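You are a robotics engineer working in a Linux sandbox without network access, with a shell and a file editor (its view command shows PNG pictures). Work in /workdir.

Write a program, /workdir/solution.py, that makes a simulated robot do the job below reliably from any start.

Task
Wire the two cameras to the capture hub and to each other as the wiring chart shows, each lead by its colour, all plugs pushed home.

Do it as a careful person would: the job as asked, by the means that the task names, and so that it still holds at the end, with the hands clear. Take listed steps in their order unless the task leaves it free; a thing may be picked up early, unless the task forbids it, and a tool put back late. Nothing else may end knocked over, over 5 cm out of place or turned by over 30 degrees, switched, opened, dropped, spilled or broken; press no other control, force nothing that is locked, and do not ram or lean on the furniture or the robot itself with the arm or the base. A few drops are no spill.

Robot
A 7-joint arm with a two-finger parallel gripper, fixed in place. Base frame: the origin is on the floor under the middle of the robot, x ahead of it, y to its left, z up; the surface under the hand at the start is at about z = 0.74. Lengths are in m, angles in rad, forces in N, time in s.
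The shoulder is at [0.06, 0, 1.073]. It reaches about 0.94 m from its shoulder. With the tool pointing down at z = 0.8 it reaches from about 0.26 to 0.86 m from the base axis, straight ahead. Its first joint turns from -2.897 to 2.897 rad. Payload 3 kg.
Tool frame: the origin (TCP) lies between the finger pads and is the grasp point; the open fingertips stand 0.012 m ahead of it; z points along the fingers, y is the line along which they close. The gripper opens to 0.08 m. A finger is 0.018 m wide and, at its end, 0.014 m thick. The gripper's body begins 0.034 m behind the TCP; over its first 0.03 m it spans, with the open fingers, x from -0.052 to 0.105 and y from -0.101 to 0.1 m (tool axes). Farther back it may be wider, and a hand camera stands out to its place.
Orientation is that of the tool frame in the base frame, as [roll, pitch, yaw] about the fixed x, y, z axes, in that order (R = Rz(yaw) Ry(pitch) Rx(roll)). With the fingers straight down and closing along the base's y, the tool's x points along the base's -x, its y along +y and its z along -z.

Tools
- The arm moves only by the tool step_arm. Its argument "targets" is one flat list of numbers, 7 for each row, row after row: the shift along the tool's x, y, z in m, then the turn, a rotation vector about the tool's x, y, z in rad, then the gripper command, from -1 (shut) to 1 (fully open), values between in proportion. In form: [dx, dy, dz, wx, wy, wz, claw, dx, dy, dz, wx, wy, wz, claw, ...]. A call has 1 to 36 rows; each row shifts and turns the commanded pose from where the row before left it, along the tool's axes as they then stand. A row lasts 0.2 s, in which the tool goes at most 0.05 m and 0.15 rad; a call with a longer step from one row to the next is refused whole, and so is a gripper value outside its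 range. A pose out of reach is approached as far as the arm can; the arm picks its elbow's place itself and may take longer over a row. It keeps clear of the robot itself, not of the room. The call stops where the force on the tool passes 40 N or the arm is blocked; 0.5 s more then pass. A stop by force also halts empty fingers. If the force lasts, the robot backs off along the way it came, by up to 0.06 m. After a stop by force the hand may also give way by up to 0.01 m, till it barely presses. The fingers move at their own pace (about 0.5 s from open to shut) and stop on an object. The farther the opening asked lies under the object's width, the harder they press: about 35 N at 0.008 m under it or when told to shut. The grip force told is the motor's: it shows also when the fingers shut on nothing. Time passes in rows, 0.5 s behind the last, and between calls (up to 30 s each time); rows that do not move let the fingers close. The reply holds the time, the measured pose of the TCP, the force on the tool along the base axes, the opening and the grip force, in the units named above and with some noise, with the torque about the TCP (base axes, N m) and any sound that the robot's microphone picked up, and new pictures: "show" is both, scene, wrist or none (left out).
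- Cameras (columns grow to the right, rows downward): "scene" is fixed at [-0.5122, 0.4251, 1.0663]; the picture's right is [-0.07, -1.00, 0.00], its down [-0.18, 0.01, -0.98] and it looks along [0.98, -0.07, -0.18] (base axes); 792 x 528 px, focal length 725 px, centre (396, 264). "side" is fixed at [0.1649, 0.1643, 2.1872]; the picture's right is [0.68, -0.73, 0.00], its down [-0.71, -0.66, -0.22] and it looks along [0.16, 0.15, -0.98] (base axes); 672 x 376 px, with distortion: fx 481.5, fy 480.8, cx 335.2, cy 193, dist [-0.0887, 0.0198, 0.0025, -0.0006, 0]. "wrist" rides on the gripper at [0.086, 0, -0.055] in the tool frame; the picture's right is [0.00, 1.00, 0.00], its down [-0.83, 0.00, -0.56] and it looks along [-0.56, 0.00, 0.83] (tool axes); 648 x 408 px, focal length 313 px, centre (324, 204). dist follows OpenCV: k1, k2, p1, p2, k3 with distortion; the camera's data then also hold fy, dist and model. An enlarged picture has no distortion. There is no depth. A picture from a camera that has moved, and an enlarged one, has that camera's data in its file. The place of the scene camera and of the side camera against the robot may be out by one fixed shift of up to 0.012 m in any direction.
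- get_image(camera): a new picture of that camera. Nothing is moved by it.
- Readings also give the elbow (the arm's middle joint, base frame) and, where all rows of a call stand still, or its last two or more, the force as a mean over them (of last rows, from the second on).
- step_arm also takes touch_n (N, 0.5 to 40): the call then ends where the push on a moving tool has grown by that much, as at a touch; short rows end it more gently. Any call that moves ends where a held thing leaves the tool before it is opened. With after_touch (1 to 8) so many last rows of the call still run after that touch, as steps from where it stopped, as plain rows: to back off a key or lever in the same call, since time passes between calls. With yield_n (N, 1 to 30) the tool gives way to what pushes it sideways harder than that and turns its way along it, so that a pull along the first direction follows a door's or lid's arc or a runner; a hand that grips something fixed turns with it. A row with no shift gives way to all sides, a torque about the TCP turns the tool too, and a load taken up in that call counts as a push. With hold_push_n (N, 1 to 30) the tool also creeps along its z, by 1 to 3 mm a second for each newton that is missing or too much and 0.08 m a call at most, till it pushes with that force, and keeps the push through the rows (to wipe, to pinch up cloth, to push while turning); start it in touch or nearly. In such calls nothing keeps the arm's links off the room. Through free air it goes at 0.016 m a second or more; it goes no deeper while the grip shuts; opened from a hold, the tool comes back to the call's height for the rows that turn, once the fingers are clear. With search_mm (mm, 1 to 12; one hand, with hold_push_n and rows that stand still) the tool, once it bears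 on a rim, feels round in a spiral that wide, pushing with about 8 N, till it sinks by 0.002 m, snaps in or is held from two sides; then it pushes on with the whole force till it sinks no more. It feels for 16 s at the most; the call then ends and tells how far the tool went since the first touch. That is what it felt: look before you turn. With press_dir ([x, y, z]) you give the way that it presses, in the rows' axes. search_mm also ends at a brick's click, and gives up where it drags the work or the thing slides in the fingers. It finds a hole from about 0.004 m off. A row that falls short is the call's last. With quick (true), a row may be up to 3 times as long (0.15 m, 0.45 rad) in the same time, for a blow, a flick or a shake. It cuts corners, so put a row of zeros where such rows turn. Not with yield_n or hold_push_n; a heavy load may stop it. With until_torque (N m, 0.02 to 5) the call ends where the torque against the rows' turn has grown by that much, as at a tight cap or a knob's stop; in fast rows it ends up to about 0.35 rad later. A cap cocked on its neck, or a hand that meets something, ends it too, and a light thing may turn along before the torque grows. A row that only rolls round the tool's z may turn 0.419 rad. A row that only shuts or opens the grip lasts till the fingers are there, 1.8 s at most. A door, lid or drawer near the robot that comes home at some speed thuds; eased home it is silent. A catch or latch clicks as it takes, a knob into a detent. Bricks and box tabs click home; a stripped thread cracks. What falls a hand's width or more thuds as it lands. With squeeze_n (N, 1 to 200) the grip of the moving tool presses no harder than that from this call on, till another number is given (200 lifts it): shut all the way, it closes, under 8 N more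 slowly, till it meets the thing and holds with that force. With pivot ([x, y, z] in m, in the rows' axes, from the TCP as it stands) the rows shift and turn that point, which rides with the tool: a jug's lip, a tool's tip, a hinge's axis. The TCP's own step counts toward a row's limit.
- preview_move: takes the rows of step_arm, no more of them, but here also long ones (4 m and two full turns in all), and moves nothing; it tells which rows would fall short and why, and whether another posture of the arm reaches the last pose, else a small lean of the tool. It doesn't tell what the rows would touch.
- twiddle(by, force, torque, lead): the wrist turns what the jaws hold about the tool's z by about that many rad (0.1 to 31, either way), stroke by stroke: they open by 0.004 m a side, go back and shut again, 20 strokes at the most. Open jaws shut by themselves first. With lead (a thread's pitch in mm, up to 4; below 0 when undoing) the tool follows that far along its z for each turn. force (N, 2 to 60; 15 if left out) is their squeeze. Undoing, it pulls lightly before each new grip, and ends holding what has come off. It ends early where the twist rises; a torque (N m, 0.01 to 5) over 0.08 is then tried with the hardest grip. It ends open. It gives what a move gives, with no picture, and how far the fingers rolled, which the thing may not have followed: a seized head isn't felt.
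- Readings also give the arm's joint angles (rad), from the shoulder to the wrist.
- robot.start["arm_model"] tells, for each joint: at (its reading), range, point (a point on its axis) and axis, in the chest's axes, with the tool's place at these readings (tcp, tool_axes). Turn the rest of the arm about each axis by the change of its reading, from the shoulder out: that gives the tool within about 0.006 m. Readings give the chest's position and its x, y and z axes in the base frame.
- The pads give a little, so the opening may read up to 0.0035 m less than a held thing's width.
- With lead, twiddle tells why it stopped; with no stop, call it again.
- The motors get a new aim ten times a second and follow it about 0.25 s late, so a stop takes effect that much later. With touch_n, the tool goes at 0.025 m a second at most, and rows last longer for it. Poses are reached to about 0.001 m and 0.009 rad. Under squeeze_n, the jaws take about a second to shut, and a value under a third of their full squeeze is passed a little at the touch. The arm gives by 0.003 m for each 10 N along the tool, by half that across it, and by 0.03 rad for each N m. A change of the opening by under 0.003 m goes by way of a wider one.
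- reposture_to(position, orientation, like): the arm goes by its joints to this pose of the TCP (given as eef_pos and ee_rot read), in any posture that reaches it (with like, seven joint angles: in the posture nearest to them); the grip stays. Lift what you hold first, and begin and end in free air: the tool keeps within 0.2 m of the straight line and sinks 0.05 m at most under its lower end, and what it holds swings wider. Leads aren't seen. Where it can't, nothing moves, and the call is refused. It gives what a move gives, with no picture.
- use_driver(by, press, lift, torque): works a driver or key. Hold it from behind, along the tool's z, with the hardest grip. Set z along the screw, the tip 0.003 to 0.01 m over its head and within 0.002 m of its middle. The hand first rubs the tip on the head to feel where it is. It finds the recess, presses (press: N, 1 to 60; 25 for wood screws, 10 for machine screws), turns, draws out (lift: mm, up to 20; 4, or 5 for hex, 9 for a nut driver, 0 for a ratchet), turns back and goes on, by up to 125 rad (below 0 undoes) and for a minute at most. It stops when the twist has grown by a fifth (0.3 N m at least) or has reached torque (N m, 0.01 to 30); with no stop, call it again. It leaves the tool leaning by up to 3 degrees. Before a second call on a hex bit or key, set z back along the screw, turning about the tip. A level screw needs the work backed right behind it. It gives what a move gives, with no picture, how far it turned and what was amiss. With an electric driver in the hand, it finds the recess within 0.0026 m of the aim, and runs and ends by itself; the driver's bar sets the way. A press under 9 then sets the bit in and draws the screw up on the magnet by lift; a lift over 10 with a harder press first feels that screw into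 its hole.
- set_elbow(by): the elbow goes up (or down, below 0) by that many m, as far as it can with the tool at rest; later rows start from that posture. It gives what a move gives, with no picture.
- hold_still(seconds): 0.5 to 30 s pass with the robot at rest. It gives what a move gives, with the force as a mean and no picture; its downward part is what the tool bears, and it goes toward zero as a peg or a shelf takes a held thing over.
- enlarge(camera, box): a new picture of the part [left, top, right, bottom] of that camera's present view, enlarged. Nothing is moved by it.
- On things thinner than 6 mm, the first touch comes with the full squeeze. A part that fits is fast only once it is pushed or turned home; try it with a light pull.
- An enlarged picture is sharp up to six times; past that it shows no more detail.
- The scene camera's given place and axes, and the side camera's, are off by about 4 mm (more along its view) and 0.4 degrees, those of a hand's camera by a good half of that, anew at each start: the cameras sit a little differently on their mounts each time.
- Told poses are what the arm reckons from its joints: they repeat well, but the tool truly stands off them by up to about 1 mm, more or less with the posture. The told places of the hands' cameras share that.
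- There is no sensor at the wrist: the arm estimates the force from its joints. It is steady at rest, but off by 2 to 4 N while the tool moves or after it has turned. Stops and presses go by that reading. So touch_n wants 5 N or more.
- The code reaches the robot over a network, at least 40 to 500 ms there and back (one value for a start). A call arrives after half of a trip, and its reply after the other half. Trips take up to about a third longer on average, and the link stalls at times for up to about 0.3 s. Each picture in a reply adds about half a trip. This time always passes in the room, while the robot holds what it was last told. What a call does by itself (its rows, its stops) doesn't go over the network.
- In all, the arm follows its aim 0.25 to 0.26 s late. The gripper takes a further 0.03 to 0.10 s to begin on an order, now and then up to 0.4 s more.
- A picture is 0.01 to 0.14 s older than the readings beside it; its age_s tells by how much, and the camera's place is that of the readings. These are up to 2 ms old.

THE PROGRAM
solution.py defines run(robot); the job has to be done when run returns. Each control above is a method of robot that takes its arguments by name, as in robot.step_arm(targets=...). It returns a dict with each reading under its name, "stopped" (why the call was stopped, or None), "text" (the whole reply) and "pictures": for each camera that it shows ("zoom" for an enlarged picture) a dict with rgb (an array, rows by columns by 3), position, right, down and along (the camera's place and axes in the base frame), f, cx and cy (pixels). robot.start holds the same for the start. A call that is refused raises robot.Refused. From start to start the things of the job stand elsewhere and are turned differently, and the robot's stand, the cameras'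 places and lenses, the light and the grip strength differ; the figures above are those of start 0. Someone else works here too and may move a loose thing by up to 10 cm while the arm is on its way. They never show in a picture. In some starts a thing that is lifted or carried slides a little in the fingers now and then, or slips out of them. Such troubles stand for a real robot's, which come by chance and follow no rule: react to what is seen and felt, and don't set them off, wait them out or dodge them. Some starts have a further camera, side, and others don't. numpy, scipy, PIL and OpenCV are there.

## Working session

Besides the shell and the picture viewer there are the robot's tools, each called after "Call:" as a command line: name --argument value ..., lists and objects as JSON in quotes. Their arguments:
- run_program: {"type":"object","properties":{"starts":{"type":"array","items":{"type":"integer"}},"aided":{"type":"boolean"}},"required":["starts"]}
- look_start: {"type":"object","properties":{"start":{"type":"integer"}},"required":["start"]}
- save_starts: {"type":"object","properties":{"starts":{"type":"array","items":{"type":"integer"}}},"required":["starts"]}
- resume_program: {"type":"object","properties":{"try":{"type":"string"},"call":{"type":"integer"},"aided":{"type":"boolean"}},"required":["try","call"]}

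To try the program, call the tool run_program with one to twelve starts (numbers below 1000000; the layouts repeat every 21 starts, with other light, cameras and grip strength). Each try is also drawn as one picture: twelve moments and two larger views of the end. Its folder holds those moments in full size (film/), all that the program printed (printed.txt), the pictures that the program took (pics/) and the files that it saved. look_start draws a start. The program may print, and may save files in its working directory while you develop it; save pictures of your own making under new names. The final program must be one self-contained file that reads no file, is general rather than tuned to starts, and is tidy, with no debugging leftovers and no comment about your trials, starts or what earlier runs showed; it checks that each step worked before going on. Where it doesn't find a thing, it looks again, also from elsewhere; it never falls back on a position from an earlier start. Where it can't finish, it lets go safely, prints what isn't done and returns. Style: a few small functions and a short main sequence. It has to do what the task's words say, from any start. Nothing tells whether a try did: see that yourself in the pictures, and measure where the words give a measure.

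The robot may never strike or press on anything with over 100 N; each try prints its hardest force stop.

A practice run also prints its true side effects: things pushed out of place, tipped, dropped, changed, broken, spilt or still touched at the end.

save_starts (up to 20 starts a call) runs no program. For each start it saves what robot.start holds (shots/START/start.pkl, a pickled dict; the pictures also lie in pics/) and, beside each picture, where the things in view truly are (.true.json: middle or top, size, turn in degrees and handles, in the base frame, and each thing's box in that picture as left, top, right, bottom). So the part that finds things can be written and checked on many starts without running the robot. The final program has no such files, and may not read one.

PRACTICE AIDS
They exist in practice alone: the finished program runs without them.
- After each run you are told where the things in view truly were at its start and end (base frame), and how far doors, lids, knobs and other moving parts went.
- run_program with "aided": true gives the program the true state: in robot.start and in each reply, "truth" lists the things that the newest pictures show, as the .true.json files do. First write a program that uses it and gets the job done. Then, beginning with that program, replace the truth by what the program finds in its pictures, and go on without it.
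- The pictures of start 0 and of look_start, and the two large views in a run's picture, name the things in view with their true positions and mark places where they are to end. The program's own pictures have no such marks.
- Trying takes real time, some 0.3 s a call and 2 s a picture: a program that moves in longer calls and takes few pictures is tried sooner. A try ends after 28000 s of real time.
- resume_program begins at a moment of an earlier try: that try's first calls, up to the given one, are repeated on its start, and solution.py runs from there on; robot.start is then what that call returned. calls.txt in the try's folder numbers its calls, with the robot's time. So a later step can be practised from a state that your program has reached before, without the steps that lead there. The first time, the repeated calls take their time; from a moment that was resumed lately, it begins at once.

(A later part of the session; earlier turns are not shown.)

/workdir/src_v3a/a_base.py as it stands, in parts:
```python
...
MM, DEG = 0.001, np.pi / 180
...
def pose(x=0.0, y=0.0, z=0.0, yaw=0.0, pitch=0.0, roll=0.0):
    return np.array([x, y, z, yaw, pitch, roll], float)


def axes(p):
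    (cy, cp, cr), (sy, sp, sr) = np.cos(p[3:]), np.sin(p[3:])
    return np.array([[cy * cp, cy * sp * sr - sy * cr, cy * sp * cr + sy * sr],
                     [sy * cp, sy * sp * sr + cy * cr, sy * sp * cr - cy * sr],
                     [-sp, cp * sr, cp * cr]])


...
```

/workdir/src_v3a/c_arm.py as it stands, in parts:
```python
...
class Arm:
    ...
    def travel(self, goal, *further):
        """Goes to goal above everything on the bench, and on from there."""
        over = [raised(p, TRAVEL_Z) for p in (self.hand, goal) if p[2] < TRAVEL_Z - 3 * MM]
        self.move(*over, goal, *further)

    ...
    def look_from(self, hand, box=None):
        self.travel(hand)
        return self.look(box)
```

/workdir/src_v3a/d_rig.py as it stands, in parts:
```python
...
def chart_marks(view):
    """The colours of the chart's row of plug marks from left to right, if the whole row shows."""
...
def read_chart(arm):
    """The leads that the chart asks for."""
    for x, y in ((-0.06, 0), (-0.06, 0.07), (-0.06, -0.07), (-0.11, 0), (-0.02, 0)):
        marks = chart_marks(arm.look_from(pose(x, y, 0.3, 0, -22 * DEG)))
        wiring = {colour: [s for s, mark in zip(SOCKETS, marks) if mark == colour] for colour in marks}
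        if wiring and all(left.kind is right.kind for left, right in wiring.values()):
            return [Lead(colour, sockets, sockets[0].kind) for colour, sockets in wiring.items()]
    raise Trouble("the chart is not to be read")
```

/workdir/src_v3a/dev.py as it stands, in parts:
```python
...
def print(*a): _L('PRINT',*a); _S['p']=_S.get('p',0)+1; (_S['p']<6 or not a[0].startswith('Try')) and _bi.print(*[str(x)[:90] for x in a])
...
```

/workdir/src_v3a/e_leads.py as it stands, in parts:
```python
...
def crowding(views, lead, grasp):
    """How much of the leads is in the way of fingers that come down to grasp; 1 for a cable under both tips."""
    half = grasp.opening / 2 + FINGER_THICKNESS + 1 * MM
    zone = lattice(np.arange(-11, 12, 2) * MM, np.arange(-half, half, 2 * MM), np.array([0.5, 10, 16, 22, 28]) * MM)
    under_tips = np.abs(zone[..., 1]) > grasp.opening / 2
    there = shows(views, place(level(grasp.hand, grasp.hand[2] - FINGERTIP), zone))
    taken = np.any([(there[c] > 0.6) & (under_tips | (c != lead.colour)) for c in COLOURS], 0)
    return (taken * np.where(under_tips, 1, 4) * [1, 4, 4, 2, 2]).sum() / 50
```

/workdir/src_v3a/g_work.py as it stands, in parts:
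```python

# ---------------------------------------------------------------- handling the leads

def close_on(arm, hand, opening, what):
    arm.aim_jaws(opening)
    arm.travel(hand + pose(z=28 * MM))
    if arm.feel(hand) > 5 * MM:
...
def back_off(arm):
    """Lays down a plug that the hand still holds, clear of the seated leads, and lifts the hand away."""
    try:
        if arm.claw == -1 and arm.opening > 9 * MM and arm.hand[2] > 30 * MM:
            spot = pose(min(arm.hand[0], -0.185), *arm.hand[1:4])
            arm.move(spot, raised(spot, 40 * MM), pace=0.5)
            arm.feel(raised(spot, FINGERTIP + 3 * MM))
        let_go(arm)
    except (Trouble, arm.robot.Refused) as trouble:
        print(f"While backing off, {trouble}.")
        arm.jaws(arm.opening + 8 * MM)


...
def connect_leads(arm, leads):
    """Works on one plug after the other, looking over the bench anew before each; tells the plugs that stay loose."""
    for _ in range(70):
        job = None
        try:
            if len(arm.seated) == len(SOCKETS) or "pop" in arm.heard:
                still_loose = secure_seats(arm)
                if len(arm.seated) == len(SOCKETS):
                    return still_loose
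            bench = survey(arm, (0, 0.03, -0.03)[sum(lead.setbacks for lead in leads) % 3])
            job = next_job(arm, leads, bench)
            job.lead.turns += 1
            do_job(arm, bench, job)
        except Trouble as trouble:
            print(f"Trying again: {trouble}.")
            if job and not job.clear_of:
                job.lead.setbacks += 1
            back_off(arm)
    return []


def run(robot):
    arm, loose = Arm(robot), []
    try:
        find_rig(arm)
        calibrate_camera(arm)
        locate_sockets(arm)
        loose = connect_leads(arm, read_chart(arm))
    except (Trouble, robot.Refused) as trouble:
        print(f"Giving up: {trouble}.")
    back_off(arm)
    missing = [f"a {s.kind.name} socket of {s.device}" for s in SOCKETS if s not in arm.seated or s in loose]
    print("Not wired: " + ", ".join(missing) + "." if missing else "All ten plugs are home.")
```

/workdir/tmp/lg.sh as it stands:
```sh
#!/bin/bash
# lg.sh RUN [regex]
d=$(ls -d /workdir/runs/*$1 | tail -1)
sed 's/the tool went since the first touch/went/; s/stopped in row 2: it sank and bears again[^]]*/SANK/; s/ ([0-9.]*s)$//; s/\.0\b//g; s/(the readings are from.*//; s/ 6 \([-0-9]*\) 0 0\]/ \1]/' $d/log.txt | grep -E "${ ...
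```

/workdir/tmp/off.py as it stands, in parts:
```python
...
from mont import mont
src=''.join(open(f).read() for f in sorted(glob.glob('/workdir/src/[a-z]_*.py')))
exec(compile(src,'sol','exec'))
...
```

View /workdir/tmp/a.png

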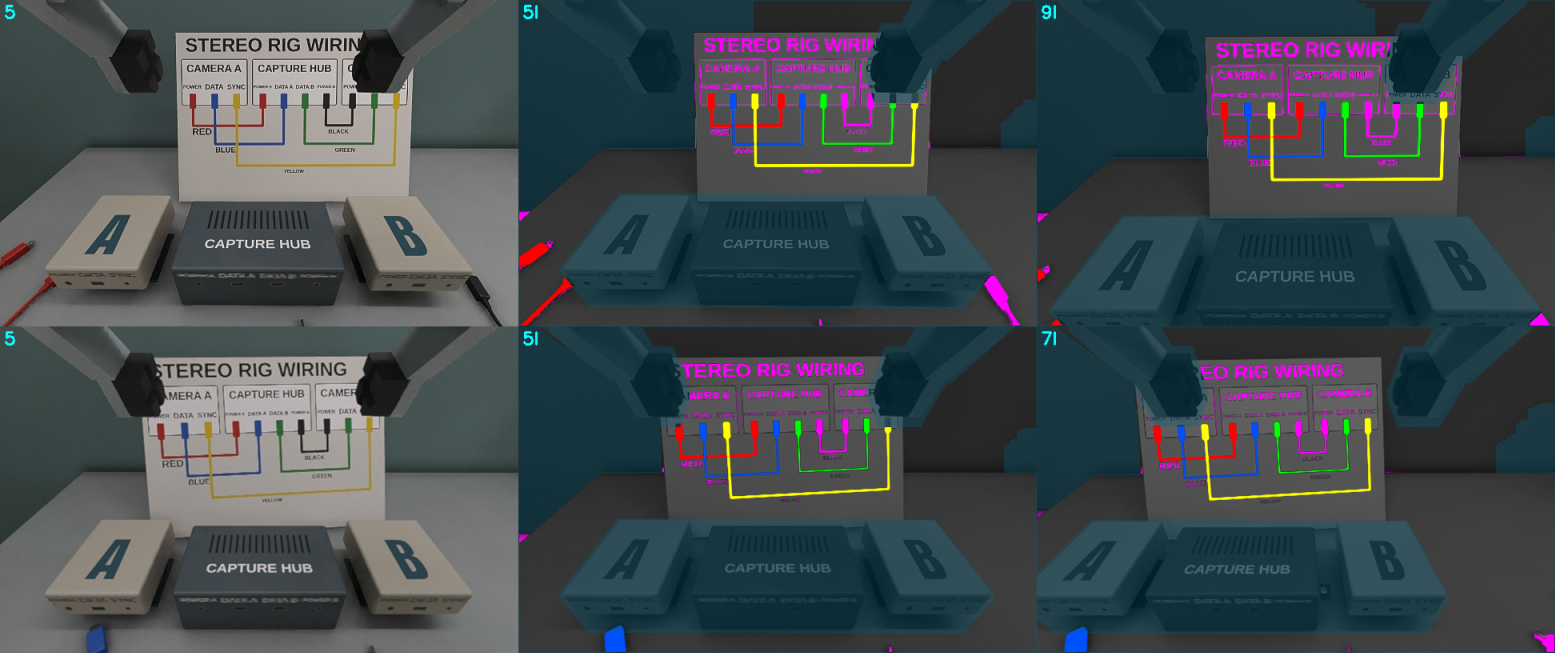

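```bash
cd /workdir && python - <<'E'
def sub(p,*pairs):
    p='/workdir/src/'+p; s=open(p).read()
    for a,b in pairs:
        assert s.count(a)==1,(p,a); s=s.replace(a,b)
    open(p,'w').write(s)
sub('d_rig.py',('''    for x, y in ((-0.06, 0), (-0.06, 0.07), (-0.06, -0.07), (-0.11, 0), (-0.02, 0)):
        marks = chart_marks(arm.look_from(pose(x, y, 0.3, 0, -22 * DEG)))
''','''    for y, (x, z) in product((0, -0.06, 0.06), ((-0.02, 0.335), (0.01, 0.35), (-0.05, 0.31))):
        marks = chart_marks(arm.look_from(pose(x, y, z, 0, -22 * DEG)))
'''))
sub('e_leads.py',('FINGER_THICKNESS + 1 * MM','FINGER_THICKNESS + 3 * MM'))
sub('g_work.py',('''        except Trouble as trouble:
            print(f"Trying again''','''        except (Trouble, arm.robot.Refused) as trouble:
            print(f"Trying again'''),
('''        loose = connect_leads(arm, read_chart(arm))
''','''        loose = connect_leads(arm, read_chart(arm))
        arm.travel(PARKED)
'''))
sub('a_base.py',('''def axes(p):''','''def axes(p):'''))
sub('g_work.py',('''# ---------------------------------------------------------------- handling the leads
''','''# ---------------------------------------------------------------- handling the leads

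PARKED = pose(-0.22, 0, 0.3)

'''))
E
./build.sh dev
```

```text
1120 solution.py
```

Call:
run_program --starts '[68,73,75,77,78,79,80,81,82,93,95,87]' --aided false

```text
start 68: the program ran to its end; ended at 476 s after 319 calls; force stops 0; side effects: none; picture: runs/020_start68/film.png
truly, at the start (base frame, m): red lead middle [0.111, 0.62, 0.743]; red plug middle [0.127, 0.722, 0.746], turned -35.0 degrees; red plug middle [0.202, 0.669, 0.746], turned -35.0 degrees; blue lead middle [0.212, 0.68, 0.743]; blue plug middle [0.232, 0.788, 0.746], turned -41.0 degrees; blue plug middle [0.315, 0.716, 0.746], turned -40.0 degrees; yellow lead middle [0.316, 0.445, 0.743]; yellow plug middle [0.315, 0.624, 0.746], turned -50.0 degrees; yellow plug middle [0.493, 0.414, 0.746], turned -50.0 degrees; green lead middle [0.522, 0.231, 0.743]; green plug middle [0.508, 0.339, 0.746], turned -23.0 degrees; green plug middle [0.61, 0.297, 0.746], turned -22.0 degrees; black lead middle [0.655, 0.256, 0.743]; black plug middle [0.724, 0.335, 0.746], turned -71.0 degrees; black plug middle [0.754, 0.248, 0.746], turned -71.0 degrees
truly, at the end (base frame, m): red lead middle [0.307, 0.616, 0.775]; red plug middle [0.316, 0.73, 0.79], turned -45.0 degrees; red plug middle [0.42, 0.626, 0.79], turned -45.0 degrees; blue lead middle [0.336, 0.588, 0.766]; blue plug middle [0.339, 0.706, 0.79], turned -43.0 degrees; blue plug middle [0.451, 0.595, 0.791], turned -45.0 degrees; yellow lead middle [0.445, 0.498, 0.773]; yellow plug middle [0.364, 0.685, 0.79], turned -45.0 degrees; yellow plug middle [0.618, 0.431, 0.79], turned -46.0 degrees; green lead middle [0.475, 0.445, 0.773]; green plug middle [0.482, 0.564, 0.79], turned -44.0 degrees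; green plug middle [0.594, 0.452, 0.79], turned -44.0 degrees; black lead middle [0.482, 0.437, 0.775]; black plug middle [0.513, 0.533, 0.79], turned -45.0 degrees; black plug middle [0.57, 0.476, 0.79], turned -45.0 degrees
All ten plugs are home.
{'push_True': 10, 'shift': 1}

start 73: the program ran to its end; ended at 746 s after 412 calls; force stops 0; side effects: none; picture: runs/020_start73/film.png
truly, at the start (base frame, m): red lead middle [0.084, 0.601, 0.74]; red plug middle [0.061, 0.701, 0.746], turned -13.0 degrees; red plug middle [0.15, 0.68, 0.746], turned -13.0 degrees; blue lead middle [0.229, 0.615, 0.744]; blue plug middle [0.277, 0.714, 0.746], turned -55.0 degrees; blue plug middle [0.338, 0.623, 0.746], turned -57.0 degrees; yellow lead middle [0.333, 0.511, 0.743]; yellow plug middle [0.314, 0.692, 0.746], turned -44.0 degrees; yellow plug middle [0.511, 0.498, 0.746], turned -44.0 degrees; green lead middle [0.422, 0.349, 0.743]; green plug middle [0.446, 0.455, 0.746], turned -43.0 degrees; green plug middle [0.527, 0.381, 0.746], turned -43.0 degrees; black lead middle [0.665, 0.316, 0.743]; black plug middle [0.668, 0.419, 0.746], turned -28.0 degrees; black plug middle [0.749, 0.376, 0.746], turned -28.0 degrees
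truly, at the end (base frame, m): red lead middle [0.272, 0.651, 0.777]; red plug middle [0.28, 0.766, 0.791], turned -45.0 degrees; red plug middle [0.384, 0.662, 0.79], turned -45.0 degrees; blue lead middle [0.296, 0.623, 0.774]; blue plug middle [0.304, 0.741, 0.79], turned -43.0 degrees; blue plug middle [0.415, 0.63, 0.79], turned -45.0 degrees; yellow lead middle [0.395, 0.528, 0.759]; yellow plug middle [0.329, 0.72, 0.79], turned -43.0 degrees; yellow plug middle [0.583, 0.466, 0.79], turned -44.0 degrees; green lead middle [0.439, 0.48, 0.773]; green plug middle [0.446, 0.599, 0.79], turned -45.0 degrees; green plug middle [0.558, 0.487, 0.79], turned -44.0 degrees; black lead middle [0.442, 0.475, 0.776]; black plug middle [0.478, 0.568, 0.79], turned -45.0 degrees; black plug middle [0.535, 0.511, 0.791], turned -45.0 degrees
All ten plugs are home.
{'shift': 4, 'push_True': 10, 'push_False': 1}

start 75: the program ran to its end; ended at 631 s after 319 calls; force stops 0; side effects: none; picture: runs/020_start75/film.png
truly, at the start (base frame, m): red lead middle [0.183, 0.596, 0.742]; red plug middle [0.156, 0.696, 0.746], turned -11.0 degrees; red plug middle [0.246, 0.678, 0.746], turned -11.0 degrees; blue lead middle [0.344, 0.606, 0.743]; blue plug middle [0.345, 0.716, 0.746], turned -30.0 degrees; blue plug middle [0.44, 0.66, 0.746], turned -30.0 degrees; yellow lead middle [0.373, 0.467, 0.743]; yellow plug middle [0.348, 0.646, 0.746], turned -42.0 degrees; yellow plug middle [0.553, 0.46, 0.746], turned -42.0 degrees; green lead middle [0.5, 0.262, 0.741]; green plug middle [0.498, 0.372, 0.746], turned -29.0 degrees; green plug middle [0.595, 0.319, 0.746], turned -29.0 degrees; black lead middle [0.74, 0.168, 0.743]; black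 plug middle [0.801, 0.251, 0.746], turned -63.0 degrees; black plug middle [0.843, 0.169, 0.746], turned -63.0 degrees
truly, at the end (base frame, m): red lead middle [0.414, 0.581, 0.775]; red plug middle [0.422, 0.695, 0.79], turned -45.0 degrees; red plug middle [0.526, 0.591, 0.79], turned -45.0 degrees; blue lead middle [0.439, 0.551, 0.772]; blue plug middle [0.446, 0.671, 0.79], turned -43.0 degrees; blue plug middle [0.557, 0.56, 0.79], turned -45.0 degrees; yellow lead middle [0.539, 0.457, 0.757]; yellow plug middle [0.47, 0.649, 0.79], turned -44.0 degrees; yellow plug middle [0.725, 0.395, 0.79], turned -44.0 degrees; green lead middle [0.581, 0.41, 0.772]; green plug middle [0.588, 0.528, 0.79], turned -45.0 degrees; green plug middle [0.7, 0.417, 0.79], turned -44.0 degrees; black lead middle [0.584, 0.405, 0.774]; black plug middle [0.619, 0.498, 0.79], turned -45.0 degrees; black plug middle [0.677, 0.44, 0.79], turned -45.0 degrees
All ten plugs are home.
{'push_True': 10, 'shift': 1}

start 77: the program ran to its end; ended at 699 s after 406 calls; force stops 0; side effects: none; picture: runs/020_start77/film.png
truly, at the start (base frame, m): red lead middle [0.195, 0.702, 0.743]; red plug middle [0.186, 0.805, 0.746], turned -21.0 degrees; red plug middle [0.272, 0.771, 0.746], turned -21.0 degrees; blue lead middle [0.169, 0.447, 0.742]; blue plug middle [0.2, 0.559, 0.746], turned -42.0 degrees; blue plug middle [0.275, 0.466, 0.747], turned -47.0 degrees; yellow lead middle [0.273, 0.409, 0.743]; yellow plug middle [0.303, 0.586, 0.746], turned -59.0 degrees; yellow plug middle [0.443, 0.348, 0.746], turned -59.0 degrees; green lead middle [0.451, 0.308, 0.743]; green plug middle [0.505, 0.403, 0.746], turned -59.0 degrees; green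 plug middle [0.561, 0.309, 0.746], turned -59.0 degrees; black lead middle [0.629, 0.234, 0.743]; black plug middle [0.712, 0.294, 0.746], turned -81.0 degrees; black plug middle [0.727, 0.204, 0.746], turned -81.0 degrees
truly, at the end (base frame, m): red lead middle [0.272, 0.581, 0.775]; red plug middle [0.281, 0.695, 0.79], turned -45.0 degrees; red plug middle [0.384, 0.591, 0.79], turned -45.0 degrees; blue lead middle [0.298, 0.551, 0.773]; blue plug middle [0.304, 0.671, 0.79], turned -43.0 degrees; blue plug middle [0.415, 0.56, 0.79], turned -45.0 degrees; yellow lead middle [0.395, 0.458, 0.758]; yellow plug middle [0.329, 0.649, 0.79], turned -44.0 degrees; yellow plug middle [0.583, 0.395, 0.79], turned -44.0 degrees; green lead middle [0.44, 0.41, 0.772]; green plug middle [0.446, 0.529, 0.79], turned -45.0 degrees; green plug middle [0.558, 0.416, 0.79], turned -45.0 degrees; black lead middle [0.442, 0.405, 0.774]; black plug middle [0.478, 0.498, 0.79], turned -45.0 degrees; black plug middle [0.535, 0.44, 0.79], turned -45.0 degrees
All ten plugs are home.
{'shift': 4, 'push_True': 10}

start 78: the program ran to its end; ended at 499 s after 348 calls; force stops 0; side effects: none; picture: runs/020_start78/film.png
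truly, at the start (base frame, m): red lead middle [0.074, 0.611, 0.743]; red plug middle [0.13, 0.697, 0.746], turned -59.0 degrees; red plug middle [0.177, 0.618, 0.746], turned -59.0 degrees; blue lead middle [0.245, 0.492, 0.743]; blue plug middle [0.298, 0.588, 0.746], turned -59.0 degrees; blue plug middle [0.355, 0.494, 0.746], turned -59.0 degrees; yellow lead middle [0.467, 0.27, 0.743]; yellow plug middle [0.435, 0.447, 0.746], turned -40.0 degrees; yellow plug middle [0.647, 0.271, 0.746], turned -40.0 degrees; green lead middle [0.491, 0.15, 0.742]; green plug middle [0.528, 0.253, 0.746], turned -50.0 degrees; green plug middle [0.599, 0.169, 0.746], turned -50.0 degrees; black lead middle [0.655, 0.066, 0.743]; black plug middle [0.684, 0.165, 0.746], turned -43.0 degrees; black plug middle [0.752, 0.102, 0.746], turned -42.0 degrees
truly, at the end (base frame, m): red lead middle [0.343, 0.51, 0.776]; red plug middle [0.351, 0.624, 0.79], turned -45.0 degrees; red plug middle [0.455, 0.52, 0.79], turned -45.0 degrees; blue lead middle [0.369, 0.48, 0.774]; blue plug middle [0.375, 0.6, 0.79], turned -43.0 degrees; blue plug middle [0.486, 0.489, 0.79], turned -45.0 degrees; yellow lead middle [0.465, 0.389, 0.758]; yellow plug middle [0.4, 0.579, 0.79], turned -43.0 degrees; yellow plug middle [0.654, 0.324, 0.79], turned -44.0 degrees; green lead middle [0.51, 0.339, 0.773]; green plug middle [0.517, 0.458, 0.79], turned -44.0 degrees; green plug middle [0.629, 0.346, 0.79], turned -45.0 degrees; black lead middle [0.512, 0.335, 0.775]; black plug middle [0.549, 0.427, 0.79], turned -45.0 degrees; black plug middle [0.606, 0.37, 0.79], turned -45.0 degrees
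All ten plugs are home.
{'shift': 2, 'push_True': 10}

start 79: the program ran to its end; ended at 599 s after 348 calls; force stops 0; side effects: none; picture: runs/020_start79/film.png
truly, at the start (base frame, m): red lead middle [0.101, 0.636, 0.744]; red plug middle [0.138, 0.733, 0.746], turned -48.0 degrees; red plug middle [0.2, 0.664, 0.746], turned -47.0 degrees; blue lead middle [0.186, 0.618, 0.743]; blue plug middle [0.187, 0.728, 0.746], turned -31.0 degrees; blue plug middle [0.282, 0.672, 0.746], turned -31.0 degrees; yellow lead middle [0.373, 0.448, 0.743]; yellow plug middle [0.31, 0.616, 0.746], turned -30.0 degrees; yellow plug middle [0.55, 0.48, 0.746], turned -30.0 degrees; green lead middle [0.583, 0.27, 0.743]; green plug middle [0.551, 0.375, 0.746], turned -13.0 degrees; green plug middle [0.658, 0.35, 0.746], turned -13.0 degrees; black lead middle [0.727, 0.265, 0.743]; black plug middle [0.783, 0.352, 0.746], turned -60.0 degrees; black plug middle [0.83, 0.272, 0.746], turned -60.0 degrees
truly, at the end (base frame, m): red lead middle [0.307, 0.616, 0.776]; red plug middle [0.316, 0.73, 0.79], turned -45.0 degrees; red plug middle [0.42, 0.626, 0.79], turned -45.0 degrees; blue lead middle [0.333, 0.587, 0.772]; blue plug middle [0.339, 0.706, 0.79], turned -43.0 degrees; blue plug middle [0.451, 0.595, 0.79], turned -45.0 degrees; yellow lead middle [0.43, 0.493, 0.759]; yellow plug middle [0.364, 0.685, 0.79], turned -44.0 degrees; yellow plug middle [0.619, 0.43, 0.79], turned -44.0 degrees; green lead middle [0.475, 0.445, 0.773]; green plug middle [0.482, 0.564, 0.79], turned -45.0 degrees; green plug middle [0.594, 0.452, 0.79], turned -45.0 degrees; black lead middle [0.477, 0.441, 0.775]; black plug middle [0.513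, 0.533, 0.791], turned -45.0 degrees; black plug middle [0.57, 0.476, 0.79], turned -45.0 degrees
All ten plugs are home.
{'shift': 2, 'push_True': 10}

start 80: the program ran to its end; ended at 473 s after 319 calls; force stops 0; side effects: none; picture: runs/020_start80/film.png
truly, at the start (base frame, m): red lead middle [0.201, 0.55, 0.743]; red plug middle [0.21, 0.653, 0.746], turned -31.0 degrees; red plug middle [0.289, 0.605, 0.746], turned -31.0 degrees; blue lead middle [0.256, 0.671, 0.749]; blue plug middle [0.326, 0.752, 0.746], turned -68.0 degrees; blue plug middle [0.367, 0.65, 0.746], turned -68.0 degrees; yellow lead middle [0.403, 0.332, 0.742]; yellow plug middle [0.349, 0.504, 0.746], turned -33.0 degrees; yellow plug middle [0.581, 0.355, 0.746], turned -33.0 degrees; green lead middle [0.729, 0.214, 0.743]; green plug middle [0.722, 0.323, 0.746], turned -26.0 degrees; green plug middle [0.821, 0.275, 0.746], turned -26.0 degrees; black lead middle [0.676, 0.047, 0.743]; black plug middle [0.654, 0.147, 0.746], turned -14.0 degrees; black plug middle [0.743, 0.125, 0.746], turned -14.0 degrees
truly, at the end (base frame, m): red lead middle [0.378, 0.545, 0.777]; red plug middle [0.386, 0.66, 0.79], turned -45.0 degrees; red plug middle [0.49, 0.556, 0.79], turned -45.0 degrees; blue lead middle [0.4, 0.519, 0.777]; blue plug middle [0.41, 0.636, 0.79], turned -44.0 degrees; blue plug middle [0.521, 0.524, 0.79], turned -45.0 degrees; yellow lead middle [0.501, 0.422, 0.759]; yellow plug middle [0.435, 0.614, 0.79], turned -44.0 degrees; yellow plug middle [0.689, 0.36, 0.79], turned -44.0 degrees; green lead middle [0.546, 0.374, 0.773]; green plug middle [0.553, 0.493, 0.79], turned -45.0 degrees; green plug middle [0.664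, 0.381, 0.79], turned -44.0 degrees; black lead middle [0.548, 0.37, 0.776]; black plug middle [0.584, 0.462, 0.79], turned -45.0 degrees; black plug middle [0.641, 0.405, 0.79], turned -45.0 degrees
All ten plugs are home.
{'push_True': 10, 'shift': 1}

start 81: the program ran to its end; ended at 477 s after 319 calls; force stops 0; side effects: none; picture: runs/020_start81/film.png
truly, at the start (base frame, m): red lead middle [-0.029, 0.568, 0.74]; red plug middle [0.033, 0.65, 0.746], turned -63.0 degrees; red plug middle [0.075, 0.568, 0.746], turned -63.0 degrees; blue lead middle [0.139, 0.662, 0.743]; blue plug middle [0.196, 0.756, 0.746], turned -61.0 degrees; blue plug middle [0.249, 0.66, 0.746], turned -61.0 degrees; yellow lead middle [0.305, 0.313, 0.743]; yellow plug middle [0.25, 0.484, 0.746], turned -32.0 degrees; yellow plug middle [0.483, 0.336, 0.746], turned -32.0 degrees; green lead middle [0.555, 0.188, 0.743]; green plug middle [0.54, 0.28, 0.746], turned -10.0 degrees; green plug middle [0.648, 0.261, 0.746], turned -10.0 degrees; black lead middle [0.531, 0.033, 0.742]; black plug middle [0.549, 0.134, 0.746], turned -36.0 degrees; black plug middle [0.623, 0.079, 0.746], turned -36.0 degrees
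truly, at the end (base frame, m): red lead middle [0.272, 0.51, 0.775]; red plug middle [0.28, 0.624, 0.79], turned -45.0 degrees; red plug middle [0.384, 0.52, 0.79], turned -45.0 degrees; blue lead middle [0.297, 0.481, 0.772]; blue plug middle [0.304, 0.6, 0.79], turned -44.0 degrees; blue plug middle [0.415, 0.489, 0.79], turned -45.0 degrees; yellow lead middle [0.395, 0.387, 0.759]; yellow plug middle [0.329, 0.579, 0.79], turned -43.0 degrees; yellow plug middle [0.583, 0.324, 0.79], turned -44.0 degrees; green lead middle [0.432, 0.353, 0.773]; green plug middle [0.447, 0.458, 0.79], turned -45.0 degrees; green plug middle [0.559, 0.345, 0.79], turned -43.0 degrees; black lead middle [0.442, 0.334, 0.777]; black plug middle [0.478, 0.427, 0.79], turned -45.0 degrees; black plug middle [0.535, 0.37, 0.79], turned -45.0 degrees
All ten plugs are home.
{'shift': 1, 'push_True': 10}

start 82: the program ran to its end; ended at 647 s after 435 calls; force stops 0; side effects: none; picture: runs/020_start82/film.png
truly, at the start (base frame, m): red lead middle [0.069, 0.477, 0.741]; red plug middle [0.104, 0.574, 0.746], turned -47.0 degrees; red plug middle [0.169, 0.506, 0.746], turned -46.0 degrees; blue lead middle [0.185, 0.553, 0.743]; blue plug middle [0.232, 0.668, 0.746], turned -70.0 degrees; blue plug middle [0.268, 0.564, 0.746], turned -71.0 degrees; yellow lead middle [0.284, 0.325, 0.743]; yellow plug middle [0.361, 0.491, 0.746], turned -74.0 degrees; yellow plug middle [0.428, 0.222, 0.746], turned -74.0 degrees; green lead middle [0.413, 0.203, 0.743]; green plug middle [0.423, 0.312, 0.746], turned -35.0 degrees; green plug middle [0.513, 0.248, 0.746], turned -35.0 degrees; black lead middle [0.635, 0.153, 0.743]; black plug middle [0.7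, 0.233, 0.746], turned -65.0 degrees; black plug middle [0.738, 0.15, 0.746], turned -65.0 degrees
truly, at the end (base frame, m): red lead middle [0.307, 0.475, 0.777]; red plug middle [0.316, 0.589, 0.79], turned -45.0 degrees; red plug middle [0.42, 0.485, 0.79], turned -45.0 degrees; blue lead middle [0.352, 0.436, 0.768]; blue plug middle [0.339, 0.565, 0.79], turned -44.0 degrees; blue plug middle [0.451, 0.453, 0.79], turned -45.0 degrees; yellow lead middle [0.433, 0.349, 0.76]; yellow plug middle [0.364, 0.543, 0.79], turned -44.0 degrees; yellow plug middle [0.619, 0.289, 0.79], turned -45.0 degrees; green lead middle [0.475, 0.304, 0.773]; green plug middle [0.482, 0.422, 0.79], turned -45.0 degrees; green plug middle [0.594, 0.31, 0.79], turned -45.0 degrees; black lead middle [0.477, 0.299, 0.775]; black plug middle [0.513, 0.392, 0.79], turned -45.0 degrees; black plug middle [0.57, 0.334, 0.79], turned -45.0 degrees
All ten plugs are home.
{'shift': 5, 'push_True': 10}

start 93: the program ran to its end; ended at 640 s after 377 calls; force stops 0; side effects: none; picture: runs/020_start93/film.png
truly, at the start (base frame, m): red lead middle [0.089, 0.58, 0.743]; red plug middle [0.111, 0.681, 0.746], turned -38.0 degrees; red plug middle [0.183, 0.624, 0.746], turned -38.0 degrees; blue lead middle [0.214, 0.598, 0.745]; blue plug middle [0.189, 0.7, 0.746], turned -12.0 degrees; blue plug middle [0.297, 0.677, 0.746], turned -12.0 degrees; yellow lead middle [0.323, 0.432, 0.743]; yellow plug middle [0.293, 0.61, 0.746], turned -41.0 degrees; yellow plug middle [0.502, 0.43, 0.746], turned -41.0 degrees; green lead middle [0.484, 0.199, 0.743]; green plug middle [0.46, 0.306, 0.746], turned -18.0 degrees; green plug middle [0.565, 0.273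, 0.746], turned -18.0 degrees; black lead middle [0.722, 0.178, 0.743]; black plug middle [0.689, 0.276, 0.746], turned -8.0 degrees; black plug middle [0.781, 0.264, 0.746], turned -8.0 degrees
truly, at the end (base frame, m): red lead middle [0.272, 0.58, 0.777]; red plug middle [0.28, 0.695, 0.79], turned -45.0 degrees; red plug middle [0.384, 0.591, 0.79], turned -45.0 degrees; blue lead middle [0.294, 0.555, 0.774]; blue plug middle [0.304, 0.67, 0.79], turned -43.0 degrees; blue plug middle [0.415, 0.56, 0.79], turned -45.0 degrees; yellow lead middle [0.395, 0.457, 0.759]; yellow plug middle [0.329, 0.649, 0.79], turned -43.0 degrees; yellow plug middle [0.583, 0.395, 0.79], turned -44.0 degrees; green lead middle [0.439, 0.41, 0.774]; green plug middle [0.446, 0.529, 0.79], turned -45.0 degrees; green plug middle [0.558, 0.416, 0.79], turned -45.0 degrees; black lead middle [0.442, 0.405, 0.776]; black plug middle [0.478, 0.498, 0.79], turned -45.0 degrees; black plug middle [0.535, 0.44, 0.79], turned -45.0 degrees
All ten plugs are home.
{'push_True': 10, 'shift': 3}

start 95: the program ran to its end; ended at 667 s after 435 calls; force stops 0; side effects: none; picture: runs/020_start95/film.png
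truly, at the start (base frame, m): red lead middle [0.317, 0.705, 0.743]; red plug middle [0.382, 0.784, 0.746], turned -66.0 degrees; red plug middle [0.42, 0.7, 0.746], turned -66.0 degrees; blue lead middle [0.357, 0.42, 0.746]; blue plug middle [0.356, 0.531, 0.746], turned -30.0 degrees; blue plug middle [0.451, 0.476, 0.746], turned -29.0 degrees; yellow lead middle [0.41, 0.423, 0.743]; yellow plug middle [0.385, 0.601, 0.746], turned -42.0 degrees; yellow plug middle [0.59, 0.416, 0.746], turned -42.0 degrees; green lead middle [0.635, 0.162, 0.743]; green plug middle [0.623, 0.271, 0.746], turned -24.0 degrees; green plug middle [0.724, 0.226, 0.746], turned -24.0 degrees; black lead middle [0.766, 0.196, 0.743]; black plug middle [0.797, 0.301, 0.746], turned -52.0 degrees; black plug middle [0.854, 0.229, 0.746], turned -52.0 degrees
truly, at the end (base frame, m): red lead middle [0.413, 0.51, 0.775]; red plug middle [0.422, 0.624, 0.79], turned -45.0 degrees; red plug middle [0.526, 0.52, 0.79], turned -45.0 degrees; blue lead middle [0.437, 0.482, 0.773]; blue plug middle [0.445, 0.6, 0.79], turned -44.0 degrees; blue plug middle [0.557, 0.489, 0.79], turned -45.0 degrees; yellow lead middle [0.535, 0.388, 0.759]; yellow plug middle [0.47, 0.579, 0.79], turned -44.0 degrees; yellow plug middle [0.725, 0.324, 0.79], turned -45.0 degrees; green lead middle [0.582, 0.339, 0.772]; green plug middle [0.588, 0.458, 0.79], turned -45.0 degrees; green plug middle [0.7, 0.345, 0.79], turned -44.0 degrees; black lead middle [0.595, 0.325, 0.776]; black plug middle [0.619, 0.427, 0.79], turned -45.0 degrees; black plug middle [0.676, 0.37, 0.79], turned -45.0 degrees
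All ten plugs are home.
{'shift': 5, 'push_True': 10}

start 87: the program ran to its end; ended at 553 s after 348 calls; force stops 0; side effects: none; picture: runs/020_start87/film.png
truly, at the start (base frame, m): red lead middle [0.148, 0.631, 0.742]; red plug middle [0.12, 0.73, 0.746], turned -10.0 degrees; red plug middle [0.21, 0.714, 0.746], turned -10.0 degrees; blue lead middle [0.287, 0.67, 0.743]; blue plug middle [0.307, 0.778, 0.746], turned -40.0 degrees; blue plug middle [0.391, 0.707, 0.746], turned -40.0 degrees; yellow lead middle [0.39, 0.457, 0.743]; yellow plug middle [0.389, 0.637, 0.746], turned -50.0 degrees; yellow plug middle [0.567, 0.426, 0.746], turned -50.0 degrees; green lead middle [0.635, 0.348, 0.743]; green plug middle [0.656, 0.455, 0.746], turned -41.0 degrees; green plug middle [0.739, 0.383, 0.746], turned -41.0 degrees; black lead middle [0.715, 0.127, 0.743]; black plug middle [0.682, 0.224, 0.746], turned -8.0 degrees; black plug middle [0.773, 0.212, 0.746], turned -8.0 degrees
truly, at the end (base frame, m): red lead middle [0.378, 0.616, 0.776]; red plug middle [0.386, 0.73, 0.791], turned -45.0 degrees; red plug middle [0.491, 0.626, 0.79], turned -45.0 degrees; blue lead middle [0.404, 0.587, 0.772]; blue plug middle [0.41, 0.706, 0.79], turned -43.0 degrees; blue plug middle [0.521, 0.595, 0.79], turned -45.0 degrees; yellow lead middle [0.501, 0.493, 0.758]; yellow plug middle [0.435, 0.685, 0.79], turned -44.0 degrees; yellow plug middle [0.689, 0.43, 0.79], turned -44.0 degrees; green lead middle [0.546, 0.445, 0.773]; green plug middle [0.552, 0.564, 0.79], turned -45.0 degrees; green plug middle [0.664, 0.452, 0.79], turned -44.0 degrees; black lead middle [0.547, 0.441, 0.775]; black plug middle [0.584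, 0.533, 0.79], turned -45.0 degrees; black plug middle [0.641, 0.476, 0.79], turned -45.0 degrees
All ten plugs are home.
{'shift': 2, 'push_True': 10}
```

```bash
cd /workdir; rm -rf src_v3b; cp -r src src_v3b; python tmp/st.py '020*'; for s in 68 73 75 77 78 79 80 81 82 93 95 87; do tmp/lg.sh 020_start$s 'Trying|COVER|pop|False|again|far_end|thud|TROUBLE' | sed "s/^/$s: /" | cut -c1-150; done
python - <<'E'
import glob,re,numpy as np
for d in sorted(glob.glob('/workdir/runs/0[12][089]_*/log.txt')):
    if '010_' in d: continue
    for l in open(d):
        m=re.search(r'measure_grip \[(.*?)\] was \[(.*?)\] q ([\d.]+)/([\d.]+)',l)
        if m:
            a,b=[np.array(x.split(),float) for x in (m[1],m[2])]
            if np.abs(a-b)[:3].max()>1.2 or np.abs(a-b)[3:].max()>2: print(d.split('/')[-2],l.strip()[:150])
E
```

```text
020_start68 rig 0.87 cal 0.69 sock 0.85 charts 1 plug 0.81 0.87 grip 0.82 seat 0.78 black loose -0.9..0.2
020_start73 rig 0.92 cal 0.69 sock 0.81 charts 1 plug 0.84 0.84 grip 0.77 seat 0.73 black loose -1.6..0.6
020_start75 rig 0.92 cal 0.69 sock 0.91 charts 1 plug 0.87 0.88 grip 0.79 seat 0.73 black loose -1.0..0.1
020_start77 rig 0.91 cal 0.68 sock 0.92 charts 1 plug 0.69 0.87 grip 0.75 seat 0.75 black loose -1.2..0.1
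020_start78 rig 0.92 cal 0.71 sock 0.77 charts 1 plug 0.81 0.82 grip 0.86 seat 0.82 black loose -1.4..0.3
020_start79 rig 0.93 cal 0.68 sock 0.88 charts 1 plug 0.77 0.81 grip 0.79 seat 0.75 black loose -1.2..0.2
020_start80 rig 0.93 cal 0.68 sock 0.89 charts 1 plug 0.84 0.87 grip 0.80 seat 0.80 black loose -1.0..0.3
020_start81 rig 0.89 cal 0.69 sock 0.89 charts 1 plug 0.69 0.85 grip 0.76 seat 0.69 black loose -1.5..0.2
020_start82 rig 0.90 cal 0.68 sock 0.93 charts 1 plug 0.79 0.81 grip 0.78 seat 0.70 black loose -0.7..0.5
020_start87 rig 0.91 cal 0.72 sock 0.92 charts 1 plug 0.78 0.87 grip 0.78 seat 0.80 black loose -1.1..0.3
020_start93 rig 0.92 cal 0.69 sock 0.91 charts 1 plug 0.76 0.81 grip 0.78 seat 0.70 black loose -1.1..0.2
020_start95 rig 0.86 cal 0.70 sock 0.80 charts 1 plug 0.56 0.59 grip 0.81 seat 0.75 black loose -1.8..0.4
73:  318 c179 v66 push_home False off [-28.5 -0.5 19.1 0 0.1]
77:  322.4 c194 v72 is_covered COVERED
018_start11 165.4 c100 v41 measure_grip [8.9 0.3 -12.4 -0.0 5.3] was [6.6 -0.0 -11.4 0.0 7.4] q 0.74/0.87 w 12.0 ERR [1.4 -0.5 -0.1 0.3] tilt 84 (0.1s)
018_start11 266.3 c154 v59 measure_grip [4.8 0.2 -9.1 -0.5 -0.5] was [2.6 -0.0 -10.1 0.0 2.1] q 0.61/0.96 w 17.1 ERR [1.5 0.1 0.6 -0.5] tilt 91 (0.1s)
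018_start11 367.2 c208 v77 measure_grip [3.4 -0.2 -8.7 -0.4 0.0] was [2.6 0.0 -9.0 -0.0 3.1] q 0.70/0.88 w 17.1 ERR [1.3 -0.7 -0.2 -0.2] tilt 91 (0.1s)
018_start11 572.4 c318 v115 measure_grip [4.3 0.2 -8.3 0.2 0.3] was [2.9 -0.0 -8.8 0.0 1.3] q 0.66/0.89 w 12.0 ERR [0.7 -0.6 0.2 -0.4] tilt 90 (0.1s)
018_start3 99.3 c69 v27 measure_grip [2.9 -0.1 -9.7 -0.0 -1.0] was [2.8 0.1 -9.6 -0.1 7.3] q 0.59/0.97 w 12.1 ERR [0.6 -0.2 0.5 0.1] tilt 92 (0.1s)
018_start3 260.6 c179 v65 measure_grip [2.2 -0.0 -12.5 0.5 12.5] was [1.7 -0.0 -11.0 -0.0 16.8] q 0.54/0.98 w 17.2 ERR [1.8 -0.2 -0.4 -1.3] tilt 78 (0.1s)
018_start3 545.6 c370 v130 measure_grip [4.9 -0.1 -8.4 -0.2 -1.9] was [2.4 -0.0 -9.2 -0.0 0.7] q 0.56/0.97 w 12.2 ERR [1.4 -0.6 -0.7 -0.4] tilt 91 (0.1s)
018_start8 201.7 c148 v57 measure_grip [3.5 0.1 -8.4 0.2 -0.1] was [2.5 0.0 -9.1 -0.0 2.6] q 0.68/0.91 w 12.3 ERR [-0.1 0.9 0.4 0.4] tilt 90 (0.0s)
018_start8 243.9 c175 v66 measure_grip [3.8 0.1 -9.4 -0.0 -5.8] was [2.6 -0.0 -9.2 -0.0 1.2] q 0.74/0.95 w 17.4 ERR [0.3 0.4 0.7 -0.0] tilt 96 (0.0s)
018_start8 291.5 c202 v75 measure_grip [3.9 0.1 -7.9 0.5 -0.1] was [2.5 0.0 -8.1 -0.0 1.5] q 0.74/0.91 w 17.4 ERR [-0.0 0.8 0.3 -0.2] tilt 90 (0.1s)
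018_start8 334.0 c229 v84 measure_grip [4.3 -0.1 -8.3 -0.3 -0.9] was [3.1 0.0 -9.1 -0.0 2.0] q 0.67/0.93 w 17.4 ERR [0.5 0.7 0.1 -0.2] tilt 92 (0.1s)
018_start8 455.3 c312 v113 measure_grip [8.2 -0.0 -9.3 0.1 -1.6] was [6.6 0.0 -9.2 0.0 2.1] q 0.59/0.81 w 12.3 ERR [1.1 1.2 -0.2 0.4] tilt 91 (0.4s)
018_start8 500.0 c339 v122 measure_grip [8.7 0.0 -8.9 -0.1 -0.5] was [7.0 0.0 -9.0 -0.0 3.0] q 0.64/0.86 w 12.3 ERR [0.4 1.0 -0.0 -0.2] tilt 90 (0.2s)
018_start8 581.8 c393 v140 measure_grip [4.0 -0.1 -8.4 -0.2 0.0] was [2.5 0.0 -8.7 -0.0 0.3] q 0.73/0.96 w 12.3 ERR [0.8 1.2 0.4 -0.2] tilt 90 (0.1s)
018_start9 343.9 c204 v75 measure_grip [3.7 0.0 -8.1 0.3 0.0] was [3.4 -0.0 -8.9 -0.0 2.3] q 0.71/0.92 w 17.2 ERR [-0.1 -0.4 -0.6 -0.4] tilt 90 (0.1s)
018_start9 391.4 c231 v84 measure_grip [2.6 -0.1 -9.7 0.2 5.0] was [2.2 -0.0 -10.1 0.0 7.9] q 0.74/0.94 w 17.2 ERR [0.1 -0.6 -0.0 -0.4] tilt 85 (0.1s)
019_start42 238.7 c148 v57 measure_grip [3.6 -0.0 -9.7 0.1 -3.3] was [2.8 -0.0 -9.9 -0.0 2.3] q 0.71/0.90 w 12.1 ERR [0.4 0.2 -0.0 0.2] tilt 95 (0.1s)
019_start42 285.6 c175 v66 measure_grip [2.3 -0.0 -12.3 -0.1 23.1] was [1.7 0.0 -12.8 0.0 25.6] q 0.65/0.85 w 17.0 ERR [1.4 0.1 0.1 0.9] tilt 67 (0.4s)
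019_start42 427.8 c258 v95 measure_grip [3.1 -0.5 -8.8 0.5 -0.7] was [2.8 -0.0 -9.5 -0.0 1.7] q 0.72/0.87 w 17.1 ERR [1.2 -0.0 0.2 -0.3] tilt 91 (0.1s)
019_start42 474.9 c285 v104 measure_grip [4.0 -0.1 -9.0 0.1 -4.0] was [3.5 -0.0 -8.6 -0.0 0.7] q 0.67/0.87 w 17.1 ERR [0.8 -0.3 -0.5 -0.4] tilt 94 (0.1s)
019_start42 613.6 c368 v133 measure_grip [8.2 0.0 -9.4 0.3 -0.4] was [6.4 0.0 -9.3 -0.0 1.9] q 0.62/0.81 w 12.1 ERR [1.6 -0.1 -0.2 -0.4] tilt 90 (0.3s)
019_start46 148.3 c90 v35 measure_grip [3.5 0.2 -7.7 0.2 -0.8] was [3.1 0.0 -8.5 -0.0 2.5] q 0.68/0.88 w 12.1 ERR [1.9 -0.1 0.4 -0.5] tilt 90 (0.1s)
019_start46 491.3 c292 v107 measure_grip [8.0 -0.2 -9.7 0.1 -0.8] was [6.2 -0.0 -10.0 -0.0 4.3] q 0.61/0.82 w 12.0 ERR [2.5 -0.4 -0.1 -0.1] tilt 89 (0.3s)
019_start46 634.1 c375 v136 measure_grip [4.2 -0.1 -8.7 -0.0 -1.4] was [2.9 -0.0 -9.1 -0.0 -0.3] q 0.64/0.85 w 12.0 ERR [2.2 0.4 -0.7 -0.1] tilt 90 (0.1s)
019_start46 682.2 c402 v145 measure_grip [3.9 0.2 -8.6 -0.1 -1.2] was [2.3 -0.0 -8.7 -0.0 0.4] q 0.68/0.86 w 12.0 ERR [1.3 -0.4 -0.7 -0.1] tilt 91 (0.1s)
019_start49 204.0 c144 v53 measure_grip [4.0 0.2 -8.2 0.3 -1.2] was [3.0 0.0 -9.1 -0.0 1.8] q 0.68/0.96 w 17.2 ERR [0.7 1.4 0.4 -0.3] tilt 92 (0.1s)
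019_start55 539.8 c368 v133 measure_grip [8.1 -0.2 -17.0 -0.2 12.4] was [5.4 0.0 -16.0 -0.0 14.2] q 0.64/0.90 w 12.0 ERR [0.5 -0.2 -2.7 -0.0] tilt 77 (0.1s)
019_start62 278.1 c205 v79 measure_grip [6.7 0.3 -16.2 0.1 23.4] was [4.8 0.0 -16.3 -0.0 26.3] q 0.73/0.88 w 12.2 ERR [3.3 -0.2 -0.2 -0.8] tilt 66 (0.1s)
019_start62 360.6 c261 v99 measure_grip [4.2 -0.1 -9.8 -0.7 -0.0] was [2.3 -0.0 -10.2 0.0 0.5] q 0.66/0.96 w 17.3 ERR [1.4 0.7 0.7 -0.1] tilt 90 (0.1s)
019_start62 694.4 c479 v173 measure_grip [4.6 0.2 -8.3 -0.4 -1.8] was [2.3 -0.0 -8.4 -0.0 0.1] q 0.56/0.85 w 12.2 ERR [2.1 -0.1 -1.2 -0.6] tilt 91 (0.1s)
020_start68 211.5 c144 v53 measure_grip [7.4 0.0 -13.2 -0.3 16.3] was [6.2 0.0 -12.8 -0.0 19.7] q 0.64/0.86 w 17.3  (0.1s)
020_start68 373.3 c252 v89 measure_grip [4.5 0.1 -8.0 0.4 -1.3] was [3.3 0.0 -8.4 0.0 1.3] q 0.71/0.93 w 12.2  (0.1s)
020_start73 252.6 c148 v57 measure_grip [6.9 0.3 -13.7 -0.4 17.6] was [5.4 0.0 -13.4 0.0 20.1] q 0.70/0.87 w 12.1  (0.1s)
020_start73 302.5 c175 v66 measure_grip [7.7 0.1 -8.1 -0.3 24.6] was [3.4 -0.0 -9.6 0.0 7.7] q 0.63/0.90 w 17.2  (0.2s)
020_start73 319.9 c181 v67 measure_grip [3.0 0.2 -9.9 -0.5 8.1] was [7.7 0.1 -8.1 -0.3 24.6] q 0.65/0.83 w 16.9  (0.4s)
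020_start73 369.9 c208 v76 measure_grip [4.5 0.1 -8.5 0.3 -0.9] was [3.6 0.0 -9.0 -0.0 1.9] q 0.62/0.86 w 16.9  (0.1s)
020_start73 418.5 c235 v85 measure_grip [3.4 -0.1 -8.8 0.5 -1.4] was [3.2 0.0 -8.9 0.0 1.4] q 0.64/0.88 w 17.2  (0.1s)
020_start73 570.1 c316 v112 measure_grip [3.6 0.1 -13.2 0.1 17.9] was [2.4 -0.0 -12.2 0.0 16.4] q 0.74/0.87 w 12.1  (0.1s)
020_start73 719.8 c399 v141 measure_grip [5.5 0.1 -8.7 -0.4 -1.7] was [3.1 -0.0 -8.5 -0.0 1.6] q 0.65/0.85 w 12.1  (0.2s)
020_start75 59.4 c34 v15 measure_grip [3.1 0.1 -10.1 0.3 5.1] was [2.6 -0.0 -10.3 -0.0 7.5] q 0.74/0.91 w 12.2  (0.1s)
020_start75 385.0 c198 v71 measure_grip [8.6 -0.3 -10.7 0.4 -1.0] was [7.1 0.0 -10.6 -0.0 1.5] q 0.74/0.88 w 17.4  (0.1s)
020_start77 673.7 c393 v140 measure_grip [4.5 0.4 -7.6 0.1 -0.3] was [2.7 -0.0 -8.3 0.0 0.9] q 0.64/0.93 w 12.0  (0.1s)
020_start78 277.9 c200 v73 measure_grip [4.7 0.1 -9.7 0.7 3.2] was [2.2 0.0 -9.7 -0.0 2.7] q 0.54/0.91 w 17.3  (0.1s)
020_start79 99.0 c63 v26 measure_grip [7.5 0.1 -15.5 -0.1 22.5] was [5.5 0.0 -15.2 0.0 25.6] q 0.67/0.87 w 12.2  (0.1s)
020_start79 144.9 c90 v35 measure_grip [3.6 0.2 -8.9 -0.2 -1.0] was [2.9 -0.0 -9.9 0.0 2.5] q 0.73/0.95 w 12.2  (0.1s)
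020_start79 335.0 c200 v73 measure_grip [3.6 -0.1 -7.5 -0.5 -0.5] was [3.4 0.0 -8.3 -0.0 2.7] q 0.75/0.91 w 17.1  (0.1s)
020_start79 574.6 c335 v118 measure_grip [3.7 -0.0 -9.5 -0.1 5.3] was [2.3 -0.0 -10.2 -0.0 5.9] q 0.65/0.92 w 12.2  (0.1s)
020_start80 42.9 c34 v15 measure_grip [3.8 0.0 -8.9 -0.2 -1.5] was [3.2 0.0 -9.1 0.0 1.8] q 0.72/0.91 w 12.2  (0.1s)
020_start80 82.3 c61 v24 measure_grip [3.6 0.1 -8.3 -0.0 -1.5] was [2.8 0.0 -8.8 0.0 1.6] q 0.72/0.87 w 12.2  (0.1s)
020_start80 291.7 c198 v71 measure_grip [3.6 -0.1 -7.9 0.5 -1.8] was [2.8 -0.0 -8.0 -0.0 1.3] q 0.69/0.85 w 17.0  (0.1s)
020_start80 328.0 c225 v80 measure_grip [3.7 0.0 -8.3 0.2 -4.0] was [3.5 0.0 -8.2 -0.0 1.5] q 0.70/0.93 w 12.2  (0.1s)
020_start81 292.9 c198 v71 measure_grip [3.9 -0.2 -8.9 -0.6 -0.4] was [3.1 -0.0 -9.1 -0.0 2.1] q 0.66/0.80 w 17.1  (0.4s)
020_start81 454.9 c306 v107 measure_grip [3.9 -0.1 -8.5 -0.4 -0.6] was [2.4 -0.0 -9.0 0.0 0.7] q 0.67/0.86 w 12.3  (0.4s)
020_start82 209.5 c146 v55 measure_grip [3.1 0.0 -9.3 -0.7 -0.4] was [2.9 0.0 -9.6 -0.0 2.0] q 0.74/0.96 w 17.2  (0.1s)
020_start82 500.2 c339 v122 measure_grip [4.0 -0.4 -8.3 0.5 -0.1] was [2.7 0.0 -8.6 0.0 2.0] q 0.67/0.84 w 12.1  (0.3s)
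020_start87 130.5 c90 v35 measure_grip [3.3 -0.1 -9.4 0.5 5.7] was [2.6 0.0 -10.2 0.0 8.1] q 0.64/0.94 w 12.2  (0.1s)
020_start87 268.2 c173 v64 measure_grip [4.2 -0.6 -8.8 0.4 12.1] was [2.8 0.0 -10.0 -0.0 13.3] q 0.58/0.93 w 17.1  (0.1s)
020_start87 440.8 c281 v100 measure_grip [9.1 -0.2 -12.4 0.5 11.8] was [6.3 0.0 -11.8 -0.0 12.3] q 0.55/0.97 w 12.2  (0.1s)
020_start87 528.2 c335 v118 measure_grip [4.8 -0.6 -7.8 0.4 1.0] was [3.0 0.0 -8.1 0.0 0.1] q 0.50/0.87 w 12.2  (0.5s)
020_start93 616.0 c364 v129 measure_grip [4.4 -0.2 -8.4 -0.3 0.0] was [2.6 0.0 -8.6 -0.0 0.7] q 0.70/0.96 w 12.0  (0.1s)
020_start95 129.9 c92 v37 measure_grip [3.2 0.3 -10.5 0.3 10.2] was [2.6 0.0 -10.9 -0.0 12.6] q 0.70/0.86 w 12.4  (0.0s)
020_start95 212.4 c148 v57 measure_grip [2.8 -0.3 -10.0 0.7 -2.2] was [2.4 0.0 -9.9 -0.0 2.4] q 0.70/0.88 w 12.4  (0.1s)
020_start95 297.0 c202 v75 measure_grip [3.2 -0.2 -8.8 -0.2 -2.5] was [2.5 -0.0 -9.2 -0.0 0.3] q 0.69/0.86 w 17.4  (0.1s)
020_start95 338.0 c229 v84 measure_grip [2.8 -0.1 -8.5 -0.2 -1.5] was [2.3 -0.0 -9.0 -0.0 3.0] q 0.64/0.84 w 17.2  (0.5s)
020_start95 384.6 c256 v93 measure_grip [3.3 -0.1 -8.8 0.6 -2.0] was [3.0 -0.0 -10.0 0.0 1.1] q 0.61/0.83 w 17.2  (0.5s)
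```

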